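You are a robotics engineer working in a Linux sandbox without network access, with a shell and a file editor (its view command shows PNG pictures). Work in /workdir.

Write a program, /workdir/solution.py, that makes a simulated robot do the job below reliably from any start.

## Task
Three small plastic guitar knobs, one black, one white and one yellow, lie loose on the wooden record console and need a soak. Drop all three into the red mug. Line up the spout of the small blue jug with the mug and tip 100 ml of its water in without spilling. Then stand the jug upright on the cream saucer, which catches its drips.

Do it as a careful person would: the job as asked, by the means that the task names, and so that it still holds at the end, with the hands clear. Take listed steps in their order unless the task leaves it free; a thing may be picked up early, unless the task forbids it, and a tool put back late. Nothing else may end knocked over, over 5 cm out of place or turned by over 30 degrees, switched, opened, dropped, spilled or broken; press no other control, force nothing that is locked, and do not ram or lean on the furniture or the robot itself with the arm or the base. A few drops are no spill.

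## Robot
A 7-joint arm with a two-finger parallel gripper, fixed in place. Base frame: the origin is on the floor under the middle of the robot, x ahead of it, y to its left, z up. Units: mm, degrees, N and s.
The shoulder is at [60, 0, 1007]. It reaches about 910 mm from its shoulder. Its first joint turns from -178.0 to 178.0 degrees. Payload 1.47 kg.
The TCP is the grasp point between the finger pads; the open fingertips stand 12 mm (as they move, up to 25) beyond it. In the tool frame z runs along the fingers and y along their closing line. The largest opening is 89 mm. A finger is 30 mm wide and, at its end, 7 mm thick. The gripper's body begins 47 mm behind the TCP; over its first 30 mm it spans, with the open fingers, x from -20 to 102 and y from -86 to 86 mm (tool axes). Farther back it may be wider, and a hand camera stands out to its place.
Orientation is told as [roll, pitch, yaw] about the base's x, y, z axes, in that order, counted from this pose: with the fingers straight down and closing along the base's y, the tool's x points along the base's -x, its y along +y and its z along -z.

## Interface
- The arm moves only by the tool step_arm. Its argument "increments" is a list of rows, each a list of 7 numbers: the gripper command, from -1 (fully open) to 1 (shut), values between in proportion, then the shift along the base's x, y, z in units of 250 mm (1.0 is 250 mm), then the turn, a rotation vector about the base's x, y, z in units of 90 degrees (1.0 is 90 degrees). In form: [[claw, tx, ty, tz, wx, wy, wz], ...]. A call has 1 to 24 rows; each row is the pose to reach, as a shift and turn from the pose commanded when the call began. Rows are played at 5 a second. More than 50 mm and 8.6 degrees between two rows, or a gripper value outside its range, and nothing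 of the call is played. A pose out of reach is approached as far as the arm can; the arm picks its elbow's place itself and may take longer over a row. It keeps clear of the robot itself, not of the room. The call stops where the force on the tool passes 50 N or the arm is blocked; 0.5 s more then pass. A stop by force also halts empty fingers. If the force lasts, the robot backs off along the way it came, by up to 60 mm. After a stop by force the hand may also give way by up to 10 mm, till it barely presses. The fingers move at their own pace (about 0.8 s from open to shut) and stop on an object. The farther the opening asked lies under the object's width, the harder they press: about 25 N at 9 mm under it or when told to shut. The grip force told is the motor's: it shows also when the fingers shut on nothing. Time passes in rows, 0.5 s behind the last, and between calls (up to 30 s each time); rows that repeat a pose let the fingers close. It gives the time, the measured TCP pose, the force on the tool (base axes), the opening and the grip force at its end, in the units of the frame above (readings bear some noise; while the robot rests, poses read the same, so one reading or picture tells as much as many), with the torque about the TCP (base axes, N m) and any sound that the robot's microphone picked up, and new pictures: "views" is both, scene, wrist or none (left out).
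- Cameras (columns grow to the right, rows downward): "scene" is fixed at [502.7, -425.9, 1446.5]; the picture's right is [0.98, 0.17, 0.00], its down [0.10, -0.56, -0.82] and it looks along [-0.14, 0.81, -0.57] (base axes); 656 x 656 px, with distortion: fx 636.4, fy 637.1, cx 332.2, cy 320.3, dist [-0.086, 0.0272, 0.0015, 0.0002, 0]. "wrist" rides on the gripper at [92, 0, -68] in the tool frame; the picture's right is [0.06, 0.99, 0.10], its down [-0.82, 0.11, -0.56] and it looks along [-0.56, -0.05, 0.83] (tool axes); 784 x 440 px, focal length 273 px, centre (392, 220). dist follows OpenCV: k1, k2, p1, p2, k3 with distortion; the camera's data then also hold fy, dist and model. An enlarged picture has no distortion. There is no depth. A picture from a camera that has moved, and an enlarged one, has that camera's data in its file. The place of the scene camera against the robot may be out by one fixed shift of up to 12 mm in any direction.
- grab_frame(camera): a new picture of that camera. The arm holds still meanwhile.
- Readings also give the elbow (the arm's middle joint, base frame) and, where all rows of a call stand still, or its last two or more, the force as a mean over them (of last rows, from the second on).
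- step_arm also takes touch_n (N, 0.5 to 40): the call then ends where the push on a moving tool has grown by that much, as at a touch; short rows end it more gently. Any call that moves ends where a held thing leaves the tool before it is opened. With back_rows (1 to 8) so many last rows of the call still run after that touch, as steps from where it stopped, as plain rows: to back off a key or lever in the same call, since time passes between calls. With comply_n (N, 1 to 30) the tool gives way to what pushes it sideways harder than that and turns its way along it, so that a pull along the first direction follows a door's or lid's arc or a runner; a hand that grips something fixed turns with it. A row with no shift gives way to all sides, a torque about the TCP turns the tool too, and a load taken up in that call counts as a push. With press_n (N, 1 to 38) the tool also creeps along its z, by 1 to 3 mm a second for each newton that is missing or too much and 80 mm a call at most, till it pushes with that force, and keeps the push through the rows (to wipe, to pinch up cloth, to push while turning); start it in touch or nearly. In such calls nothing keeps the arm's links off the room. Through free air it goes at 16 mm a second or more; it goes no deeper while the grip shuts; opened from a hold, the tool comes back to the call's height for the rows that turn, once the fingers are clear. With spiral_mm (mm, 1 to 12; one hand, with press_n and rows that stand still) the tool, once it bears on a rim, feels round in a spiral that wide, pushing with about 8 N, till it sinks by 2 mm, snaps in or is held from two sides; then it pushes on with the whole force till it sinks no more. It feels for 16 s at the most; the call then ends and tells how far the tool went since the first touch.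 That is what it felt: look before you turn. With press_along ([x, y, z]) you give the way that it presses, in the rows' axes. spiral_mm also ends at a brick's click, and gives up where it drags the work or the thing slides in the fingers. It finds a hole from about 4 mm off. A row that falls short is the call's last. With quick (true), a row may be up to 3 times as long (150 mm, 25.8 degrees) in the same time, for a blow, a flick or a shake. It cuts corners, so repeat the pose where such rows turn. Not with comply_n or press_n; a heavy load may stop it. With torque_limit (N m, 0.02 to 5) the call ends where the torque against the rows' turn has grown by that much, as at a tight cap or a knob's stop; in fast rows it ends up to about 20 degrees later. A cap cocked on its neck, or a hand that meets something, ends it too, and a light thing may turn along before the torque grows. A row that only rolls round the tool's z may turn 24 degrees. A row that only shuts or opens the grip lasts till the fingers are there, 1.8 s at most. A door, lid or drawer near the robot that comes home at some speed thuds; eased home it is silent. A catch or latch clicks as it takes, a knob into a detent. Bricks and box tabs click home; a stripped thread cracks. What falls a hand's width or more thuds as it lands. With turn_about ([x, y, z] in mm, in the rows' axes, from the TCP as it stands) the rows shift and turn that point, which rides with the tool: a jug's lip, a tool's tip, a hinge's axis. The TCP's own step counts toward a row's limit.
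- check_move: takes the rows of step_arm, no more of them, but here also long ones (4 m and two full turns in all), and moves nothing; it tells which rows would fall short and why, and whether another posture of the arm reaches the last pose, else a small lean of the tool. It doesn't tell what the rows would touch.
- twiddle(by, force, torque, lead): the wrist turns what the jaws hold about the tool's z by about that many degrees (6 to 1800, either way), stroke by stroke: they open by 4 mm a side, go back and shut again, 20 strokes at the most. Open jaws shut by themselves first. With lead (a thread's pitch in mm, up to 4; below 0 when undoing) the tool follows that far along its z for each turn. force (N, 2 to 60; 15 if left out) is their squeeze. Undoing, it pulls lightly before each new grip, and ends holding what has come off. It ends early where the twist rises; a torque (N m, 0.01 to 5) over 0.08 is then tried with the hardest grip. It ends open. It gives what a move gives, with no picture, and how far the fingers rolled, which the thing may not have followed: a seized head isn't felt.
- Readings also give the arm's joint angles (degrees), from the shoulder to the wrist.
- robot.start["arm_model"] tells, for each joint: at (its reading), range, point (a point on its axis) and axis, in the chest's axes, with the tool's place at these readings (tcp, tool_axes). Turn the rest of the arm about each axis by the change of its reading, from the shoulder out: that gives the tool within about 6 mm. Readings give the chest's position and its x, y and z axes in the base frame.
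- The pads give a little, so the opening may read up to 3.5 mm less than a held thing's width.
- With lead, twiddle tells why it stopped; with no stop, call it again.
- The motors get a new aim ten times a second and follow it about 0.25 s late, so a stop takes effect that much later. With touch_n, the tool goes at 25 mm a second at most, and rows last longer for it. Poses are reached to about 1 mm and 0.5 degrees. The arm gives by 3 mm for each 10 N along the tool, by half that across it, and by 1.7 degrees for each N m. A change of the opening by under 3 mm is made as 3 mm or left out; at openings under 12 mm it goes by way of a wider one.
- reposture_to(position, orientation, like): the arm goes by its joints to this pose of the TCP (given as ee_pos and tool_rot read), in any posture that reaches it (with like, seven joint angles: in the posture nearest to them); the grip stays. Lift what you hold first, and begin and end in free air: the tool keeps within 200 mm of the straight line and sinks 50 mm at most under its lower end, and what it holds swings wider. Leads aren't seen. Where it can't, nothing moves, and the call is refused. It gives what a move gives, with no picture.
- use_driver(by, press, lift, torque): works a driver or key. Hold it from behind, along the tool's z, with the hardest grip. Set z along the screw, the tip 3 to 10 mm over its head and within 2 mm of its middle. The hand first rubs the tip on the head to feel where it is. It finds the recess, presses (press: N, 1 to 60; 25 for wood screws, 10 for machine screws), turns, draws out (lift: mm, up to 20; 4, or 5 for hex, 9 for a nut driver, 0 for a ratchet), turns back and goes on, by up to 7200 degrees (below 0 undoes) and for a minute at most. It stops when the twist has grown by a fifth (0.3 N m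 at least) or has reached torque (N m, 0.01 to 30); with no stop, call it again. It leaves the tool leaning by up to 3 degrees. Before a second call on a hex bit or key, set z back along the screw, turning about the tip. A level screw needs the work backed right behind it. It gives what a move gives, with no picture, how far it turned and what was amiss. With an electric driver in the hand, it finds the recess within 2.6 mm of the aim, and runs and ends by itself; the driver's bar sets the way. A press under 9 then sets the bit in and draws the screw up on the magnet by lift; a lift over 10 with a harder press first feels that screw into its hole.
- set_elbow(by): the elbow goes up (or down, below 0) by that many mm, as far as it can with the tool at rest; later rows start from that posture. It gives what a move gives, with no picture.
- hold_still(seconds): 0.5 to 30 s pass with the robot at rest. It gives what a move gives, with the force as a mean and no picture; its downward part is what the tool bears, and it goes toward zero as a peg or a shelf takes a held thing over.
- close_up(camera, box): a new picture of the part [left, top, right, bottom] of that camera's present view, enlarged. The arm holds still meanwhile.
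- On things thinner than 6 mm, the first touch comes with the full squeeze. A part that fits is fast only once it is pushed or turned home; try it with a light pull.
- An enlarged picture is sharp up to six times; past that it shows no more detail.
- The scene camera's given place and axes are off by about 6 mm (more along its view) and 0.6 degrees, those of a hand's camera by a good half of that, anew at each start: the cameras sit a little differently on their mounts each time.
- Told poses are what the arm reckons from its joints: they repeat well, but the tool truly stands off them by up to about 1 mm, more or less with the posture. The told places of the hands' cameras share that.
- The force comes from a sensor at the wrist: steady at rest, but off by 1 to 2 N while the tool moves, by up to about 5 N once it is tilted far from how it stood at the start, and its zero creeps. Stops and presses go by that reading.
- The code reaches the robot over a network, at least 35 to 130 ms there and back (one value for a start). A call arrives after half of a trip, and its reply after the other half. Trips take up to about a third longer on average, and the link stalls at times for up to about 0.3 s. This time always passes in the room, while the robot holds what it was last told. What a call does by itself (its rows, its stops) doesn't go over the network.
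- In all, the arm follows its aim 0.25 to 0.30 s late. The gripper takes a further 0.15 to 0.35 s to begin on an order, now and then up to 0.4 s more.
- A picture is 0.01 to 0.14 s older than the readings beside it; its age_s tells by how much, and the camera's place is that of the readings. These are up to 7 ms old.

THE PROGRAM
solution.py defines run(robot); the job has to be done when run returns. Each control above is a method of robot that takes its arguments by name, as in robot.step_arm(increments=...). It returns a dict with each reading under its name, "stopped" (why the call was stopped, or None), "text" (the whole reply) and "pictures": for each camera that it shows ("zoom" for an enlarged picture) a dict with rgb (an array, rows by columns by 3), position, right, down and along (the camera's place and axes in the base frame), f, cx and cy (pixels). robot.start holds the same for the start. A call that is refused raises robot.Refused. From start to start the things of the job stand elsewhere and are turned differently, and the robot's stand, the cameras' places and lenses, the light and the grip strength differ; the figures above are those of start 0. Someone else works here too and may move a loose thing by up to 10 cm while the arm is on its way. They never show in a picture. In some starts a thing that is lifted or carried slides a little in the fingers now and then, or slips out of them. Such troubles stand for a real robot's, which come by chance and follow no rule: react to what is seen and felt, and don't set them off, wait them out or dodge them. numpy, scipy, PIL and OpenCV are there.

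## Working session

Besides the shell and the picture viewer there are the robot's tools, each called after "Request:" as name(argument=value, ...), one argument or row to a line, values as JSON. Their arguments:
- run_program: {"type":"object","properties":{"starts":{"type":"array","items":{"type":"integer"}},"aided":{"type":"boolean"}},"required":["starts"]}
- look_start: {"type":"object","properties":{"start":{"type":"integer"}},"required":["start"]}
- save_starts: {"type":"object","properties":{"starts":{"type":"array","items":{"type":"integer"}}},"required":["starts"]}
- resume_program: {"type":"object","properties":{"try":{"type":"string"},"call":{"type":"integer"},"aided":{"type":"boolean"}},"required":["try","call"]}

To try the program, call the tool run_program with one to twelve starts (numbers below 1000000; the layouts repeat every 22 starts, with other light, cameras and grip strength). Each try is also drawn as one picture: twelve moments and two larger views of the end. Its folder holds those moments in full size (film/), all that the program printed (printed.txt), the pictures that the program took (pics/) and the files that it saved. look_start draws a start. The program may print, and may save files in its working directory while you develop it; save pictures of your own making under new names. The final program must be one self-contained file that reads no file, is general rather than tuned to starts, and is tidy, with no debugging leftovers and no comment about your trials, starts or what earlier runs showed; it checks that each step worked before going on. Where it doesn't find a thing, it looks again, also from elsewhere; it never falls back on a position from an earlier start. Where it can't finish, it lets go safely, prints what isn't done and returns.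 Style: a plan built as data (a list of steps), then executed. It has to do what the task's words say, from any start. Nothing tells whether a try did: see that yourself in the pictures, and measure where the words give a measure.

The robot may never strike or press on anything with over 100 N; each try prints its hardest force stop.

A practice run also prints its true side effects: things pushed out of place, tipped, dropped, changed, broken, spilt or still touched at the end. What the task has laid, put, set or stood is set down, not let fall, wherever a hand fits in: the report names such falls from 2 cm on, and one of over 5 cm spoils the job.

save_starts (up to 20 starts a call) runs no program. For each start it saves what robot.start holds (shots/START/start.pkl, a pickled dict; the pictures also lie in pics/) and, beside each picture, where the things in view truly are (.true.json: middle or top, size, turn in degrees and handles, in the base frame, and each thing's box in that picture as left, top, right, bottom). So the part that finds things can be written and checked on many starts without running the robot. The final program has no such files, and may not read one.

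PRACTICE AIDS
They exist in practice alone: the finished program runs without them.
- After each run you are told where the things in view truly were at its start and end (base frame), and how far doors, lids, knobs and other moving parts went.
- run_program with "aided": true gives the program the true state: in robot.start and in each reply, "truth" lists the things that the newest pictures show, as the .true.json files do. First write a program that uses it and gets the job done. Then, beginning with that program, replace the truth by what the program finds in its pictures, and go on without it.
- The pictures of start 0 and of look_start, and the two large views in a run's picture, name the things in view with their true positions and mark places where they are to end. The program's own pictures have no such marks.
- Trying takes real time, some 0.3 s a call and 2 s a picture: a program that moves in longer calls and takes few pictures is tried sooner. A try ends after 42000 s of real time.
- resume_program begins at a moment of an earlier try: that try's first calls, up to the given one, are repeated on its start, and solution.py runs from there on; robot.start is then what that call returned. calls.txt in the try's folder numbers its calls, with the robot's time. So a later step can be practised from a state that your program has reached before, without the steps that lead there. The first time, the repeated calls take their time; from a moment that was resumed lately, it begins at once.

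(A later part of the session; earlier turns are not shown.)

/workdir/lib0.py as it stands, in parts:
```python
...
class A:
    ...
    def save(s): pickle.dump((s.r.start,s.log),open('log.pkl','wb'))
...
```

Request:
run_program(
  starts=[301,302,303,304,305,306,307],
)

```text
start 301: the program ran to its end; ended at 193 s after 127 calls; force stops 0; side effects: none; picture: runs/037_start301/film.png
truly, at the start (base frame, mm): guitar knob middle [382.0, 156.0, 777.0], turned 104.0 degrees; mug middle [446.0, 406.0, 817.0], turned 99.0 degrees; guitar knob middle [276.0, 289.0, 777.0], turned 36.0 degrees; guitar knob middle [403.0, 278.0, 777.0], turned 138.0 degrees; milk jug middle [565.0, 232.0, 820.0], turned 130.0 degrees; saucer middle [642.0, 456.0, 780.0], turned 159.0 degrees; record washer felt lips middle [356.0, 519.0, 932.0], slid to -0.0 (shut 0.0, open 4.0); record washer vacuum switch middle [88.0, 512.0, 836.0], turned to -0.0 degrees (shut 0.0, open 50.0); record washer platter middle [230.0, 655.0, 912.0], turned to -0.0 degrees (shut 0.0, open 360.0); record washer pump button middle [53.0, 574.0, 842.0], slid to -0.0 (shut 0.0, open 3.0); record washer suction arm middle [400.0, 556.0, 939.0], turned to 0.0 degrees (shut 0.0, open 50.0); record washer motor switch middle [-1.0, 620.0, 836.0], turned to -0.0 degrees (shut 0.0, open 50.0); record washer middle [243.0, 640.0, 876.0], turned -50.0 degrees
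truly, at the end (base frame, mm): mug middle [446.0, 406.0, 817.0], turned 99.0 degrees; milk jug middle [636.0, 439.0, 826.0], turned -111.0 degrees; saucer middle [642.0, 456.0, 780.0], turned 159.0 degrees; record washer felt lips middle [356.0, 519.0, 932.0], slid to -0.0 (shut 0.0, open 4.0); record washer suction arm middle [400.0, 556.0, 939.0], turned to 0.0 degrees (shut 0.0, open 50.0); mixer phono mute button middle [622.0, 123.0, 828.0], slid to -0.0 (shut 0.0, open 3.0); mixer phono fader middle [540.0, 49.0, 833.0], slid to 0.0 (shut 0.0, open 70.0); mixer phono pan knob middle [657.0, 146.0, 835.0], turned to 135.0 degrees (shut 0.0, open 270.0); mixer phono tone knob middle [691.0, 174.0, 835.0], turned to 135.0 degrees (shut 0.0, open 270.0); mixer tape mute button middle [655.0, 83.0, 828.0], slid to -0.0 (shut 0.0, open 3.0); mixer tape fader middle [573.0, 9.0, 833.0], slid to 0.0 (shut 0.0, open 70.0); mixer phono gain knob middle [725.0, 202.0, 835.0], turned to 135.0 degrees (shut 0.0, open 270.0); mixer tape pan knob middle [690.0, 106.0, 835.0], turned to 135.0 degrees (shut 0.0, open 270.0); mixer tape tone knob middle [724.0, 134.0, 835.0], turned to 135.0 degrees (shut 0.0, open 270.0); mixer tape gain knob middle [758.0, 162.0, 835.0], turned to 135.0 degrees (shut 0.0, open 270.0); mixer synth mute button middle [688.0, 43.0, 828.0], slid to -0.0 (shut 0.0, open 3.0)
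truly, parts that move: record washer felt lips slides from 0 (shut) to 4 (open) mm: -0 at the start, -0 to -0 on the way, -0 at the end; record washer vacuum switch turns from 0 (shut) to 50 (open) degrees: -0 at the start, -0 to -0 on the way, -0 at the end; record washer platter turns from 0 (shut) to 360 (open) degrees: -0 at the start, -0 to -0 on the way, -0 at the end; record washer pump button slides from 0 (shut) to 3 (open) mm: -0 at the start, -0 to -0 on the way, -0 at the end; record washer suction arm turns from 0 (shut) to 50 (open) degrees: 0 at the start, 0 to 0 on the way, 0 at the end; record washer motor switch turns from 0 (shut) to 50 (open) degrees: -0 at the start, -0 to -0 on the way, -0 at the end; mixer phono mute button slides from 0 (shut) to 3 (open) mm: -0 at the start, -0 to -0 on the way, -0 at the end; mixer phono fader slides from 0 (shut) to 70 (open) mm: 0 at the start, 0 to 0 on the way, 0 at the end
Trying to drop the black knob into the mug: the black knob isn't between the fingers.
The jug held 147 ml; 104 ml were poured.

start 302: the program ran to its end; ended at 190 s after 121 calls; force stops 0; side effects: none; picture: runs/037_start302/film.png
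truly, at the start (base frame, mm): guitar knob middle [548.0, 283.0, 765.0], turned 127.0 degrees; mug middle [638.0, 342.0, 806.0], turned 172.0 degrees; guitar knob middle [518.0, 400.0, 765.0], turned 110.0 degrees; guitar knob middle [355.0, 243.0, 765.0], turned -69.0 degrees; milk jug middle [530.0, 107.0, 808.0], turned -168.0 degrees; saucer middle [715.0, 177.0, 768.0], turned 165.0 degrees; mixer phono fader middle [384.0, -9.0, 821.0], slid to 0.0 (shut 0.0, open 70.0); mixer tape fader middle [385.0, -61.0, 821.0], slid to 0.0 (shut 0.0, open 70.0); mixer synth fader middle [386.0, -113.0, 821.0], slid to 0.0 (shut 0.0, open 70.0); mixer tape mute button middle [495.0, -54.0, 816.0], slid to -0.0 (shut 0.0, open 3.0); mixer phono mute button middle [494.0, -2.0, 816.0], slid to -0.0 (shut 0.0, open 3.0); mixer drums fader middle [387.0, -165.0, 821.0], slid to 0.0 (shut 0.0, open 70.0); mixer synth mute button middle [496.0, -106.0, 816.0], slid to -0.0 (shut 0.0, open 3.0); mixer phono pan knob middle [536.0, -7.0, 823.0], turned to 135.0 degrees (shut 0.0, open 270.0); mixer tape pan knob middle [537.0, -59.0, 823.0], turned to 135.0 degrees (shut 0.0, open 270.0); mixer synth pan knob middle [538.0, -111.0, 823.0], turned to 135.0 degrees (shut 0.0, open 270.0)
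truly, at the end (base frame, mm): mug middle [638.0, 342.0, 806.0], turned 172.0 degrees; milk jug middle [727.0, 163.0, 814.0], turned -50.0 degrees; saucer middle [715.0, 177.0, 768.0], turned 165.0 degrees; record washer felt lips middle [534.0, 473.0, 921.0], slid to -0.0 (shut 0.0, open 4.0); record washer suction arm middle [591.0, 474.0, 927.0], turned to 0.0 degrees (shut 0.0, open 50.0); mixer phono mute button middle [494.0, -2.0, 816.0], slid to -0.0 (shut 0.0, open 3.0); mixer phono fader middle [384.0, -9.0, 821.0], slid to 0.0 (shut 0.0, open 70.0); mixer phono pan knob middle [536.0, -7.0, 823.0], turned to 135.0 degrees (shut 0.0, open 270.0); mixer phono tone knob middle [580.0, -6.0, 823.0], turned to 135.0 degrees (shut 0.0, open 270.0); mixer tape mute button middle [495.0, -54.0, 816.0], slid to -0.0 (shut 0.0, open 3.0); mixer phono gain knob middle [624.0, -5.0, 823.0], turned to 135.0 degrees (shut 0.0, open 270.0); mixer tape fader middle [385.0, -61.0, 821.0], slid to 0.0 (shut 0.0, open 70.0); mixer tape pan knob middle [537.0, -59.0, 823.0], turned to 135.0 degrees (shut 0.0, open 270.0); mixer tape tone knob middle [581.0, -58.0, 823.0], turned to 135.0 degrees (shut 0.0, open 270.0); mixer tape gain knob middle [625.0, -57.0, 823.0], turned to 135.0 degrees (shut 0.0, open 270.0); mixer synth mute button middle [496.0, -106.0, 816.0], slid to -0.0 (shut 0.0, open 3.0)
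truly, parts that move: mixer phono fader slides from 0 (shut) to 70 (open) mm: 0 at the start, 0 to 0 on the way, 0 at the end; mixer tape fader slides from 0 (shut) to 70 (open) mm: 0 at the start, 0 to 0 on the way, 0 at the end; mixer synth fader slides from 0 (shut) to 70 (open) mm: 0 at the start, 0 to 0 on the way, 0 at the end; mixer tape mute button slides from 0 (shut) to 3 (open) mm: -0 at the start, -0 to -0 on the way, -0 at the end; mixer phono mute button slides from 0 (shut) to 3 (open) mm: -0 at the start, -0 to -0 on the way, -0 at the end; mixer drums fader slides from 0 (shut) to 70 (open) mm: 0 at the start, 0 to 0 on the way, 0 at the end; mixer synth mute button slides from 0 (shut) to 3 (open) mm: -0 at the start, -0 to -0 on the way, -0 at the end; mixer phono pan knob turns from 0 (shut) to 270 (open) degrees: 135 at the start, 135 to 135 on the way, 135 at the end
The jug held 146 ml; 103 ml were poured.

start 303: the program ran to its end; ended at 178 s after 119 calls; force stops 0; side effects: none; picture: runs/037_start303/film.png
truly, at the start (base frame, mm): guitar knob middle [490.0, 276.0, 760.0], turned -49.0 degrees; mug middle [341.0, 440.0, 801.0], turned -123.0 degrees; guitar knob middle [454.0, 471.0, 760.0], turned -146.0 degrees; guitar knob middle [199.0, 342.0, 760.0], turned -99.0 degrees; milk jug middle [390.0, 336.0, 804.0], turned -19.0 degrees; saucer middle [636.0, 440.0, 764.0], turned 140.0 degrees; mixer tape fader middle [490.0, 55.0, 817.0], slid to 0.0 (shut 0.0, open 70.0); mixer phono fader middle [456.0, 94.0, 817.0], slid to 0.0 (shut 0.0, open 70.0); mixer synth fader middle [525.0, 17.0, 817.0], slid to 0.0 (shut 0.0, open 70.0); mixer drums fader middle [559.0, -22.0, 817.0], slid to 0.0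 (shut 0.0, open 70.0); mixer mic fader middle [594.0, -61.0, 817.0], slid to 0.0 (shut 0.0, open 70.0); mixer tape mute button middle [569.0, 132.0, 812.0], slid to -0.0 (shut 0.0, open 3.0); mixer phono mute button middle [535.0, 171.0, 812.0], slid to -0.0 (shut 0.0, open 3.0); mixer synth mute button middle [604.0, 93.0, 812.0], slid to -0.0 (shut 0.0, open 3.0); mixer drums mute button middle [638.0, 54.0, 812.0], slid to -0.0 (shut 0.0, open 3.0); mixer tape pan knob middle [604.0, 156.0, 819.0], turned to 135.0 degrees (shut 0.0, open 270.0)
truly, at the end (base frame, mm): mug middle [341.0, 440.0, 801.0], turned -123.0 degrees; milk jug middle [640.0, 422.0, 810.0], turned -80.0 degrees; saucer middle [636.0, 440.0, 764.0], turned 140.0 degrees; record washer felt lips middle [256.0, 559.0, 916.0], slid to -0.0 (shut 0.0, open 4.0); record washer suction arm middle [299.0, 596.0, 923.0], turned to 0.0 degrees (shut 0.0, open 50.0); mixer phono fader middle [456.0, 94.0, 817.0], slid to 0.0 (shut 0.0, open 70.0); mixer phono mute button middle [535.0, 171.0, 812.0], slid to -0.0 (shut 0.0, open 3.0); mixer phono pan knob middle [570.0, 195.0, 819.0], turned to 135.0 degrees (shut 0.0, open 270.0); mixer phono tone knob middle [602.0, 224.0, 819.0], turned to 135.0 degrees (shut 0.0, open 270.0); mixer tape fader middle [490.0, 55.0, 817.0], slid to 0.0 (shut 0.0, open 70.0); mixer tape mute button middle [569.0, 132.0, 812.0], slid to -0.0 (shut 0.0, open 3.0); mixer phono gain knob middle [635.0, 254.0, 819.0], turned to 135.0 degrees (shut 0.0, open 270.0); mixer tape pan knob middle [604.0, 156.0, 819.0], turned to 135.0 degrees (shut 0.0, open 270.0); mixer tape tone knob middle [637.0, 185.0, 819.0], turned to 135.0 degrees (shut 0.0, open 270.0); mixer tape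 gain knob middle [670.0, 215.0, 819.0], turned to 135.0 degrees (shut 0.0, open 270.0); mixer synth mute button middle [604.0, 93.0, 812.0], slid to -0.0 (shut 0.0, open 3.0)
truly, parts that move: mixer tape fader slides from 0 (shut) to 70 (open) mm: 0 at the start, 0 to 0 on the way, 0 at the end; mixer phono fader slides from 0 (shut) to 70 (open) mm: 0 at the start, 0 to 0 on the way, 0 at the end; mixer synth fader slides from 0 (shut) to 70 (open) mm: 0 at the start, 0 to 0 on the way, 0 at the end; mixer drums fader slides from 0 (shut) to 70 (open) mm: 0 at the start, 0 to 0 on the way, 0 at the end; mixer mic fader slides from 0 (shut) to 70 (open) mm: 0 at the start, 0 to 0 on the way, 0 at the end; mixer tape mute button slides from 0 (shut) to 3 (open) mm: -0 at the start, -0 to -0 on the way, -0 at the end; mixer phono mute button slides from 0 (shut) to 3 (open) mm: -0 at the start, -0 to -0 on the way, -0 at the end; mixer synth mute button slides from 0 (shut) to 3 (open) mm: -0 at the start, -0 to -0 on the way, -0 at the end
The jug held 131 ml; 104 ml were poured.

start 304: the program ran to its end; ended at 183 s after 119 calls; force stops 0; side effects: none; picture: runs/037_start304/film.png
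truly, at the start (base frame, mm): guitar knob middle [381.0, 105.0, 758.0], turned -93.0 degrees; mug middle [673.0, 92.0, 798.0], turned 13.0 degrees; guitar knob middle [466.0, 92.0, 758.0], turned 82.0 degrees; guitar knob middle [437.0, 135.0, 758.0], turned -109.0 degrees; milk jug middle [470.0, -132.0, 800.0], turned -172.0 degrees; saucer middle [730.0, -30.0, 760.0], turned 102.0 degrees; record washer felt lips middle [585.0, 221.0, 913.0], slid to -0.0 (shut 0.0, open 4.0); mixer phono fader middle [437.0, -263.0, 813.0], slid to 0.0 (shut 0.0, open 70.0); record washer suction arm middle [642.0, 222.0, 920.0], turned to 0.0 degrees (shut 0.0, open 50.0)
truly, at the end (base frame, mm): mug middle [673.0, 92.0, 798.0], turned 13.0 degrees; milk jug middle [736.0, -48.0, 807.0], turned -70.0 degrees; saucer middle [730.0, -30.0, 760.0], turned 102.0 degrees; record washer felt lips middle [585.0, 221.0, 913.0], slid to -0.0 (shut 0.0, open 4.0); record washer suction arm middle [642.0, 222.0, 920.0], turned to 0.0 degrees (shut 0.0, open 50.0); mixer phono mute button middle [547.0, -255.0, 809.0], slid to -0.0 (shut 0.0, open 3.0); mixer phono fader middle [437.0, -263.0, 813.0], slid to 0.0 (shut 0.0, open 70.0); mixer phono pan knob middle [589.0, -259.0, 815.0], turned to 135.0 degrees (shut 0.0, open 270.0); mixer phono tone knob middle [633.0, -258.0, 815.0], turned to 135.0 degrees (shut 0.0, open 270.0); mixer tape mute button middle [548.0, -307.0, 809.0], slid to -0.0 (shut 0.0, open 3.0); mixer phono gain knob middle [677.0, -257.0, 815.0], turned to 135.0 degrees (shut 0.0, open 270.0); mixer tape fader middle [438.0, -315.0, 813.0], slid to 0.0 (shut 0.0, open 70.0); mixer tape pan knob middle [590.0, -311.0, 815.0], turned to 135.0 degrees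 (shut 0.0, open 270.0); mixer tape tone knob middle [634.0, -310.0, 815.0], turned to 135.0 degrees (shut 0.0, open 270.0); mixer tape gain knob middle [678.0, -309.0, 815.0], turned to 135.0 degrees (shut 0.0, open 270.0); mixer synth mute button middle [549.0, -359.0, 809.0], slid to -0.0 (shut 0.0, open 3.0)
truly, parts that move: record washer felt lips slides from 0 (shut) to 4 (open) mm: -0 at the start, -0 to -0 on the way, -0 at the end; mixer phono fader slides from 0 (shut) to 70 (open) mm: 0 at the start, 0 to 0 on the way, 0 at the end; record washer suction arm turns from 0 (shut) to 50 (open) degrees: 0 at the start, 0 to 0 on the way, 0 at the end; record washer platter turns from 0 (shut) to 360 (open) degrees: -0 at the start, -0 to -0 on the way, -0 at the end; record washer vacuum switch turns from 0 (shut) to 50 (open) degrees: -0 at the start, -0 to -0 on the way, -0 at the end; mixer phono pan knob turns from 0 (shut) to 270 (open) degrees: 135 at the start, 135 to 135 on the way, 135 at the end; mixer phono tone knob turns from 0 (shut) to 270 (open) degrees: 135 at the start, 135 to 135 on the way, 135 at the end; mixer phono mute button slides from 0 (shut) to 3 (open) mm: -0 at the start, -0 to -0 on the way, -0 at the end
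The jug held 138 ml; 103 ml were poured.

start 305: the program ran to its end; ended at 177 s after 115 calls; force stops 0; side effects: none; picture: runs/037_start305/film.png
truly, at the start (base frame, mm): guitar knob middle [206.0, -238.0, 766.0], turned -5.0 degrees; mug middle [388.0, -379.0, 807.0], turned -10.0 degrees; guitar knob middle [324.0, -165.0, 766.0], turned 89.0 degrees; guitar knob middle [303.0, -432.0, 766.0], turned -21.0 degrees; milk jug middle [183.0, -393.0, 810.0], turned -131.0 degrees; saucer middle [414.0, -625.0, 770.0], turned 99.0 degrees; record washer felt lips middle [496.0, -267.0, 922.0], slid to -0.0 (shut 0.0, open 4.0); record washer suction arm middle [535.0, -309.0, 929.0], turned to 0.0 degrees (shut 0.0, open 50.0); mixer phono mute button middle [112.0, -549.0, 818.0], slid to -0.0 (shut 0.0, open 3.0); mixer phono pan knob middle [136.0, -584.0, 825.0], turned to 135.0 degrees (shut 0.0, open 270.0); mixer phono tone knob middle [166.0, -617.0, 825.0], turned to 135.0 degrees (shut 0.0, open 270.0); mixer phono fader middle [34.0, -471.0, 823.0], slid to 0.0 (shut 0.0, open 70.0); mixer phono gain knob middle [195.0, -649.0, 825.0], turned to 135.0 degrees (shut 0.0, open 270.0); mixer tape mute button middle [73.0, -584.0, 818.0], slid to -0.0 (shut 0.0, open 3.0); mixer tape pan knob middle [98.0, -619.0, 825.0], turned to 135.0 degrees (shut 0.0, open 270.0); mixer tape tone knob middle [127.0, -651.0, 825.0], turned to 135.0 degrees (shut 0.0, open 270.0)
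truly, at the end (base frame, mm): mug middle [388.0, -379.0, 807.0], turned -10.0 degrees; milk jug middle [395.0, -625.0, 816.0], turned 180.0 degrees; saucer middle [414.0, -625.0, 770.0], turned 99.0 degrees; mixer phono fader middle [34.0, -471.0, 823.0], slid to 0.0 (shut 0.0, open 70.0); mixer phono mute button middle [112.0, -549.0, 818.0], slid to -0.0 (shut 0.0, open 3.0); record washer felt lips middle [496.0, -267.0, 922.0], slid to -0.0 (shut 0.0, open 4.0); mixer phono pan knob middle [136.0, -584.0, 825.0], turned to 135.0 degrees (shut 0.0, open 270.0); mixer phono tone knob middle [166.0, -617.0, 825.0], turned to 135.0 degrees (shut 0.0, open 270.0); record washer suction arm middle [535.0, -309.0, 929.0], turned to 0.0 degrees (shut 0.0, open 50.0); mixer tape fader middle [-4.0, -506.0, 823.0], slid to 0.0 (shut 0.0, open 70.0); mixer tape mute button middle [73.0, -584.0, 818.0], slid to -0.0 (shut 0.0, open 3.0); mixer tape pan knob middle [98.0, -619.0, 825.0], turned to 135.0 degrees (shut 0.0, open 270.0); mixer phono gain knob middle [195.0, -649.0, 825.0], turned to 135.0 degrees (shut 0.0, open 270.0); mixer tape tone knob middle [127.0, -651.0, 825.0], turned to 135.0 degrees (shut 0.0, open 270.0); mixer synth mute button middle [35.0, -619.0, 818.0], slid to -0.0 (shut 0.0, open 3.0); mixer synth fader middle [-43.0, -541.0, 823.0], slid to 0.0 (shut 0.0, open 70.0)
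truly, parts that move: record washer felt lips slides from 0 (shut) to 4 (open) mm: -0 at the start, -0 to -0 on the way, -0 at the end; record washer suction arm turns from 0 (shut) to 50 (open) degrees: 0 at the start, 0 to 0 on the way, 0 at the end; mixer phono mute button slides from 0 (shut) to 3 (open) mm: -0 at the start, -0 to -0 on the way, -0 at the end; mixer phono pan knob turns from 0 (shut) to 270 (open) degrees: 135 at the start, 135 to 135 on the way, 135 at the end; mixer phono tone knob turns from 0 (shut) to 270 (open) degrees: 135 at the start, 135 to 135 on the way, 135 at the end; mixer phono fader slides from 0 (shut) to 70 (open) mm: 0 at the start, 0 to 0 on the way, 0 at the end; mixer phono gain knob turns from 0 (shut) to 270 (open) degrees: 135 at the start, 135 to 135 on the way, 135 at the end; mixer tape mute button slides from 0 (shut) to 3 (open) mm: -0 at the start, -0 to -0 on the way, -0 at the end
The jug held 147 ml; 103 ml were poured.

start 306: the program ran to its end; ended at 247 s after 163 calls; force stops 0; side effects: milk jug tipped; spilled 112 ml or g; milk jug was dropped, not set down; something was spilt; picture: runs/037_start306/film.png
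truly, at the start (base frame, mm): guitar knob middle [358.0, 132.0, 768.0], turned -18.0 degrees; mug middle [595.0, 413.0, 809.0], turned -159.0 degrees; guitar knob middle [391.0, 235.0, 768.0], turned -115.0 degrees; guitar knob middle [361.0, 354.0, 768.0], turned -93.0 degrees; milk jug middle [558.0, 166.0, 811.0], turned -23.0 degrees; saucer middle [802.0, 250.0, 771.0], turned -122.0 degrees; record washer felt lips middle [361.0, 448.0, 924.0], slid to -0.0 (shut 0.0, open 4.0); record washer suction arm middle [405.0, 484.0, 930.0], turned to 0.0 degrees (shut 0.0, open 50.0); disc case middle [503.0, 607.0, 1344.0], turned -51.0 degrees; disc case middle [487.0, 624.0, 1344.0], turned -51.0 degrees; disc case middle [478.0, 633.0, 1344.0], turned -51.0 degrees; record washer platter middle [236.0, 585.0, 904.0], turned to -0.0 degrees (shut 0.0, open 360.0); disc case middle [457.0, 661.0, 1344.0], turned -51.0 degrees; disc case middle [468.0, 655.0, 1344.0], turned -51.0 degrees; disc case middle [444.0, 681.0, 1344.0], turned -51.0 degrees; disc case middle [432.0, 687.0, 1344.0], turned -51.0 degrees
truly, at the end (base frame, mm): mug middle [595.0, 413.0, 809.0], turned -159.0 degrees; milk jug middle [542.0, 153.0, 817.0], turned 37.0 degrees; saucer middle [802.0, 250.0, 771.0], turned -122.0 degrees; record washer felt lips middle [361.0, 448.0, 924.0], slid to -0.0 (shut 0.0, open 4.0); record washer suction arm middle [405.0, 484.0, 930.0], turned to 0.0 degrees (shut 0.0, open 50.0); mixer phono mute button middle [625.0, 50.0, 819.0], slid to -0.0 (shut 0.0, open 3.0); mixer phono fader middle [543.0, -23.0, 824.0], slid to 0.0 (shut 0.0, open 70.0); mixer phono pan knob middle [661.0, 73.0, 826.0], turned to 135.0 degrees (shut 0.0, open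 270.0); mixer phono tone knob middle [695.0, 101.0, 826.0], turned to 135.0 degrees (shut 0.0, open 270.0); mixer tape mute button middle [658.0, 10.0, 819.0], slid to -0.0 (shut 0.0, open 3.0); mixer phono gain knob middle [729.0, 129.0, 826.0], turned to 135.0 degrees (shut 0.0, open 270.0); mixer tape fader middle [576.0, -63.0, 824.0], slid to 0.0 (shut 0.0, open 70.0); mixer tape pan knob middle [694.0, 33.0, 826.0], turned to 135.0 degrees (shut 0.0, open 270.0); mixer tape tone knob middle [728.0, 61.0, 826.0], turned to 135.0 degrees (shut 0.0, open 270.0); mixer tape gain knob middle [762.0, 89.0, 826.0], turned to 135.0 degrees (shut 0.0, open 270.0); mixer synth mute button middle [691.0, -30.0, 819.0], slid to -0.0 (shut 0.0, open 3.0)
truly, parts that move: record washer felt lips slides from 0 (shut) to 4 (open) mm: -0 at the start, -0 to -0 on the way, -0 at the end; record washer suction arm turns from 0 (shut) to 50 (open) degrees: 0 at the start, 0 to 0 on the way, 0 at the end; record washer platter turns from 0 (shut) to 360 (open) degrees: -0 at the start, -0 to -0 on the way, -0 at the end; mixer phono mute button slides from 0 (shut) to 3 (open) mm: -0 at the start, -0 to -0 on the way, -0 at the end; mixer phono pan knob turns from 0 (shut) to 270 (open) degrees: 135 at the start, 135 to 135 on the way, 135 at the end; mixer phono fader slides from 0 (shut) to 70 (open) mm: 0 at the start, 0 to 0 on the way, 0 at the end; mixer phono tone knob turns from 0 (shut) to 270 (open) degrees: 135 at the start, 135 to 135 on the way, 135 at the end; mixer phono gain knob turns from 0 (shut) to 270 (open) degrees: 135 at the start, 135 to 135 on the way, 135 at the end
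Trying to pour the water into the mug: the arm stopped: stopped in row 10: the held thing left the tool; the commanded pose is now the measured one.
Trying to pour the water into the mug: the fingers met something on their way to the jug's wall.
Trying to pour the water into the mug: the fingers met something on their way to the jug's wall.
Trying to pour the water into the mug: the fingers met something on their way to the jug's wall.
Trying to pour the water into the mug: the fingers met something on their way to the jug's wall.
Not done: pour the water into the mug; stand the jug on the saucer; confirm the amount poured.

start 307: the program ran to its end; ended at 187 s after 117 calls; force stops 0; side effects: none; picture: runs/037_start307/film.png
truly, at the start (base frame, mm): guitar knob middle [251.0, 275.0, 766.0], turned -127.0 degrees; mug middle [316.0, 501.0, 807.0], turned -131.0 degrees; guitar knob middle [196.0, 347.0, 766.0], turned 173.0 degrees; guitar knob middle [354.0, 422.0, 766.0], turned 56.0 degrees; milk jug middle [328.0, 217.0, 809.0], turned 128.0 degrees; saucer middle [582.0, 553.0, 769.0], turned -170.0 degrees; record washer vacuum switch middle [-34.0, 561.0, 825.0], turned to -0.0 degrees (shut 0.0, open 50.0); record washer pump button middle [-73.0, 621.0, 832.0], slid to -0.0 (shut 0.0, open 3.0); record washer felt lips middle [233.0, 588.0, 922.0], slid to -0.0 (shut 0.0, open 4.0); record washer platter middle [98.0, 715.0, 902.0], turned to -0.0 degrees (shut 0.0, open 360.0); record washer motor switch middle [-130.0, 663.0, 825.0], turned to -0.0 degrees (shut 0.0, open 50.0); record washer suction arm middle [274.0, 627.0, 928.0], turned to 0.0 degrees (shut 0.0, open 50.0); record washer middle [112.0, 700.0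, 865.0], turned -46.0 degrees
truly, at the end (base frame, mm): mug middle [316.0, 501.0, 807.0], turned -131.0 degrees; milk jug middle [579.0, 530.0, 815.0], turned -87.0 degrees; saucer middle [582.0, 553.0, 769.0], turned -170.0 degrees; record washer felt lips middle [233.0, 588.0, 922.0], slid to -0.0 (shut 0.0, open 4.0); record washer suction arm middle [274.0, 627.0, 928.0], turned to 0.0 degrees (shut 0.0, open 50.0); mixer phono fader middle [450.0, 131.0, 822.0], slid to 0.0 (shut 0.0, open 70.0); mixer phono mute button middle [526.0, 211.0, 817.0], slid to -0.0 (shut 0.0, open 3.0); mixer phono pan knob middle [560.0, 236.0, 824.0], turned to 135.0 degrees (shut 0.0, open 270.0); mixer phono tone knob middle [592.0, 266.0, 824.0], turned to 135.0 degrees (shut 0.0, open 270.0); mixer tape mute button middle [562.0, 173.0, 817.0], slid to -0.0 (shut 0.0, open 3.0); mixer tape fader middle [486.0, 94.0, 822.0], slid to 0.0 (shut 0.0, open 70.0); mixer phono gain knob middle [623.0, 297.0, 824.0], turned to 135.0 degrees (shut 0.0, open 270.0); mixer tape pan knob middle [596.0, 199.0, 824.0], turned to 135.0 degrees (shut 0.0, open 270.0); mixer tape tone knob middle [627.0, 229.0, 824.0], turned to 135.0 degrees (shut 0.0, open 270.0); mixer tape gain knob middle [659.0, 259.0, 824.0], turned to 135.0 degrees (shut 0.0, open 270.0); mixer synth mute button middle [598.0, 136.0, 817.0], slid to -0.0 (shut 0.0, open 3.0)
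truly, parts that move: record washer vacuum switch turns from 0 (shut) to 50 (open) degrees: -0 at the start, -0 to -0 on the way, -0 at the end; record washer pump button slides from 0 (shut) to 3 (open) mm: -0 at the start, -0 to -0 on the way, -0 at the end; record washer felt lips slides from 0 (shut) to 4 (open) mm: -0 at the start, -0 to -0 on the way, -0 at the end; record washer platter turns from 0 (shut) to 360 (open) degrees: -0 at the start, -0 to -0 on the way, -0 at the end; record washer motor switch turns from 0 (shut) to 50 (open) degrees: -0 at the start, -0 to -0 on the way, -0 at the end; record washer suction arm turns from 0 (shut) to 50 (open) degrees: 0 at the start, 0 to 0 on the way, 0 at the end; mixer phono mute button slides from 0 (shut) to 3 (open) mm: -0 at the start, -0 to -0 on the way, -0 at the end; mixer phono fader slides from 0 (shut) to 70 (open) mm: 0 at the start, 0 to 0 on the way, 0 at the end
The jug held 149 ml; 105 ml were poured.
```

View /workdir/runs/037_start306/film.png

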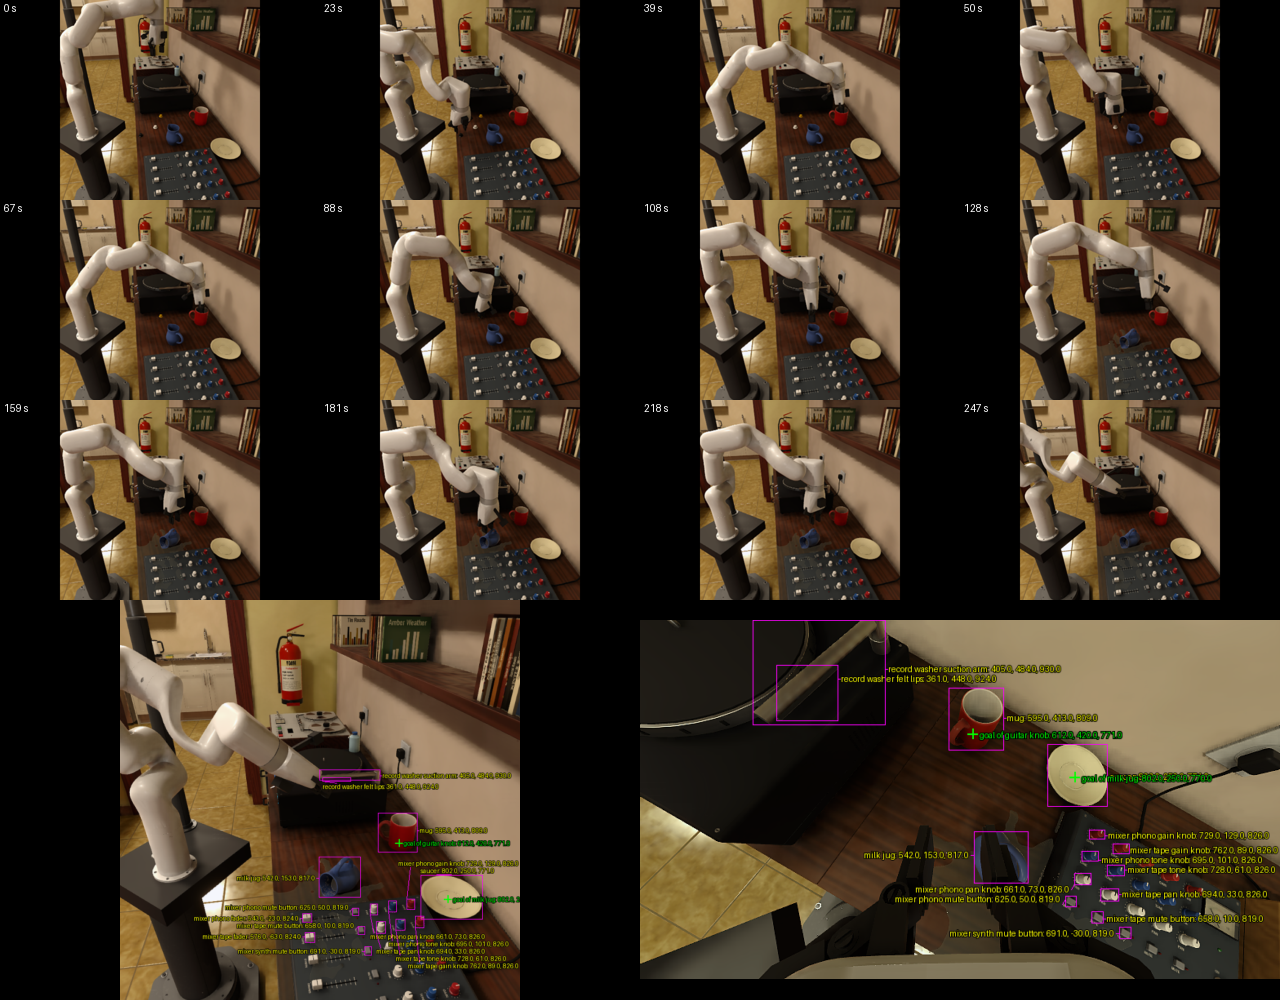

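```bash
cd /workdir && ls runs/037_start306 runs/037_start306/pics | head -120 | tr '\n' ' '; cut -c1-200 runs/037_start306/calls.txt | sed -n '68,100p'
```

```text
runs/037_start306: calls.txt film film.png pics printed.txt solution.py  runs/037_start306/pics: 000_scene.json 000_scene.png 000_wrist.json 000_wrist.png 002_wrist.json 002_wrist.png 005_wrist.json 005_wrist.png 007_wrist.json 007_wrist.png 008_zoom.json 008_zoom.png 012_wrist.json 012_wrist.png 013_zoom.json 013_zoom.png 022_wrist.json 022_wrist.png 024_zoom.json 024_zoom.png 027_wrist.json 027_wrist.png 028_zoom.json 028_zoom.png 035_wrist.json 035_wrist.png 036_zoom.json 036_zoom.png 045_wrist.json 045_wrist.png 047_zoom.json 047_zoom.png 050_wrist.json 050_wrist.png 051_zoom.json 051_zoom.png 058_wrist.json 058_wrist.png 059_zoom.json 059_zoom.png 069_wrist.json 069_wrist.png 070_zoom.json 070_zoom.png 074_wrist.json 074_wrist.png 075_zoom.json 075_zoom.png 081_zoom.json 081_zoom.png 084_zoom.json 084_zoom.png 088_wrist.json 088_wrist.png 089_zoom.json 089_zoom.png 094_zoom.json 094_zoom.png 096_zoom.json 096_zoom.png 101_wrist.json 101_wrist.png 102_zoom.json 102_zoom.png 105_wrist.json 105_wrist.png 106_zoom.json 106_zoom.png 109_wrist.json 109_wrist.png 110_zoom.json 110_zoom.png 112_wrist.json 112_wrist.png 113_zoom.json 113_zoom.png 116_wrist.json 116_wrist.png 117_zoom.json 117_zoom.png 119_wrist.json 119_wrist.png 120_zoom.json 120_zoom.png 123_wrist.json 123_wrist.png 124_zoom.json 124_zoom.png 129_wrist.json 129_wrist.png 130_zoom.json 130_zoom.png 134_wrist.json 134_wrist.png 135_zoom.json 135_zoom.png 137_wrist.json 137_wrist.png 138_zoom.json 138_zoom.png 144_wrist.json 144_wrist.png 145_zoom.json 145_zoom.png 148_wrist.json 148_wrist.png 149_zoom.json 149_zoom.png 152_wrist.json 152_wrist.png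 153_zoom.json 68 110.0 s step_arm
69 113.7 s reposture_to
70 113.8 s grab_frame
71 114.0 s close_up
72 116.1 s step_arm
73 118.8 s step_arm
74 120.5 s step_arm
75 120.6 s close_up
76 123.7 s step_arm
77 123.8 s close_up
78 126.6 s step_arm
79 128.2 s hold_still
80 129.1 s step_arm
81 129.2 s grab_frame
82 129.4 s close_up
83 131.5 s step_arm
84 134.7 s reposture_to
85 134.8 s grab_frame
86 135.0 s close_up
87 139.8 s reposture_to
88 139.9 s grab_frame
89 140.1 s close_up
90 145.2 s reposture_to
91 145.3 s grab_frame
92 145.5 s close_up
93 148.0 s reposture_to
94 148.1 s grab_frame
95 148.2 s close_up
96 152.1 s reposture_to
97 152.2 s grab_frame
98 152.3 s close_up
99 159.0 s reposture_to
100 159.1 s grab_frame
```

```bash
cd /workdir && cat mont.py | head -30; python - <<'E'
from PIL import Image
r='runs/037_start306/pics/'
fs=['094_zoom','096_zoom','101_wrist','102_zoom','105_wrist','106_zoom']
ims=[Image.open(r+f+'.png').convert('RGB') for f in fs]
W=520
ims=[i.resize((W,int(i.height*W/i.width))) for i in ims]
H=max(i.height for i in ims)
m=Image.new('RGB',(W*3,H*2))
for k,i in enumerate(ims): m.paste(i,((k%3)*W,(k//3)*H))
m.save('v/a.png')
E
cat tail_log.py tail_state.py
```

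```text
import sys,cv2,numpy as np
def mont(ims,out,cols=3,w=600,labels=None):
    T=[]
    for i,im in enumerate(ims):
        s=w/max(im.shape[:2]); im=cv2.resize(im,None,fx=s,fy=s,interpolation=cv2.INTER_AREA if s<1 else cv2.INTER_CUBIC)
        if labels: cv2.putText(im,labels[i],(4,16),0,0.5,(0,255,0),1)
        T.append(im)
    rows=[]
    for k in range(0,len(T),cols):
        r=T[k:k+cols]; h=max(i.shape[0] for i in r); R=np.zeros((h,w*cols,3),np.uint8)
        for j,i in enumerate(r): R[:i.shape[0],j*w:j*w+i.shape[1]]=i[:,:w]
        rows.append(R)
    cv2.imwrite(out,np.vstack(rows),[1,92])
if __name__=='__main__':
    fs=sys.argv[3:]
    mont([cv2.imread(f) for f in fs],'/workdir/v/m.jpg',int(sys.argv[1]),int(sys.argv[2]),[f.split('/')[-1][:-4] for f in fs])


import pickle, time, traceback
class Proxy:
    def __init__(s,r):
        s.r=r; s.Refused=r.Refused; s.log=[]; s.start=r.start; s.keep('start',{},r.start); s.truth=r.start.get('truth')
    def keep(s,n,kw,rep):
        d=dict(rep)
        if 'pictures' in d: d['pictures']={k:{a:b for a,b in v.items() if a!='rgb'} for k,v in d['pictures'].items()}
        s.log.append((n,kw,d))
    def __getattr__(s,n):
        def f(**kw):
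            try: rep=getattr(s.r,n)(**kw)
            except s.Refused as e:
                s.log.append((n,kw,{'refused':str(e)})); raise
            s.keep(n,kw,rep); return rep
        return f
_run=run; PROXY=[]
def run(robot):
    p=Proxy(robot); PROXY[:]=[p]; np.set_printoptions(precision=2,suppress=True,linewidth=200); t=time.process_time()
    try: _run(p)
    except Exception: print(traceback.format_exc()[-700:])
    finally:
        pickle.dump(p.log,open('log.pkl','wb')); print('calls',len(p.log),'cpu',round(time.process_time()-t))


def _wrap(cls,name,what):
    f=getattr(cls,name)
    def g(self,*a,**k):
        r=f(self,*a,**k); PROXY[0].log[-1][2].setdefault('notes',[]).append((name,copy.deepcopy(what(self,r)))); return r
    setattr(cls,name,g)
_wrap(Scene,'update',lambda s,r:(s.frames,s.in_sight,s.console,s.taken))
_wrap(Worker,'watch_jug',lambda s,r:(s.held_jug(),s.grip,SHARE[0]))
_wrap(Worker,'overview',lambda s,r:{k:c.error for k,c in s.arm.cameras.items()})
_wrap(Worker,'carry',lambda s,r:(r.cost,r.index))
_ws=water_seen
def water_seen(v,j):
    r=_ws(v,j); PROXY[0].log[-1][2].setdefault('notes',[]).append(('water',r)); return r
SHARE=[0]; _fo=fit_outline
def fit_outline(*a,**k):
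    r=_fo(*a,**k); SHARE[0]=r[1][0].share; return r
```

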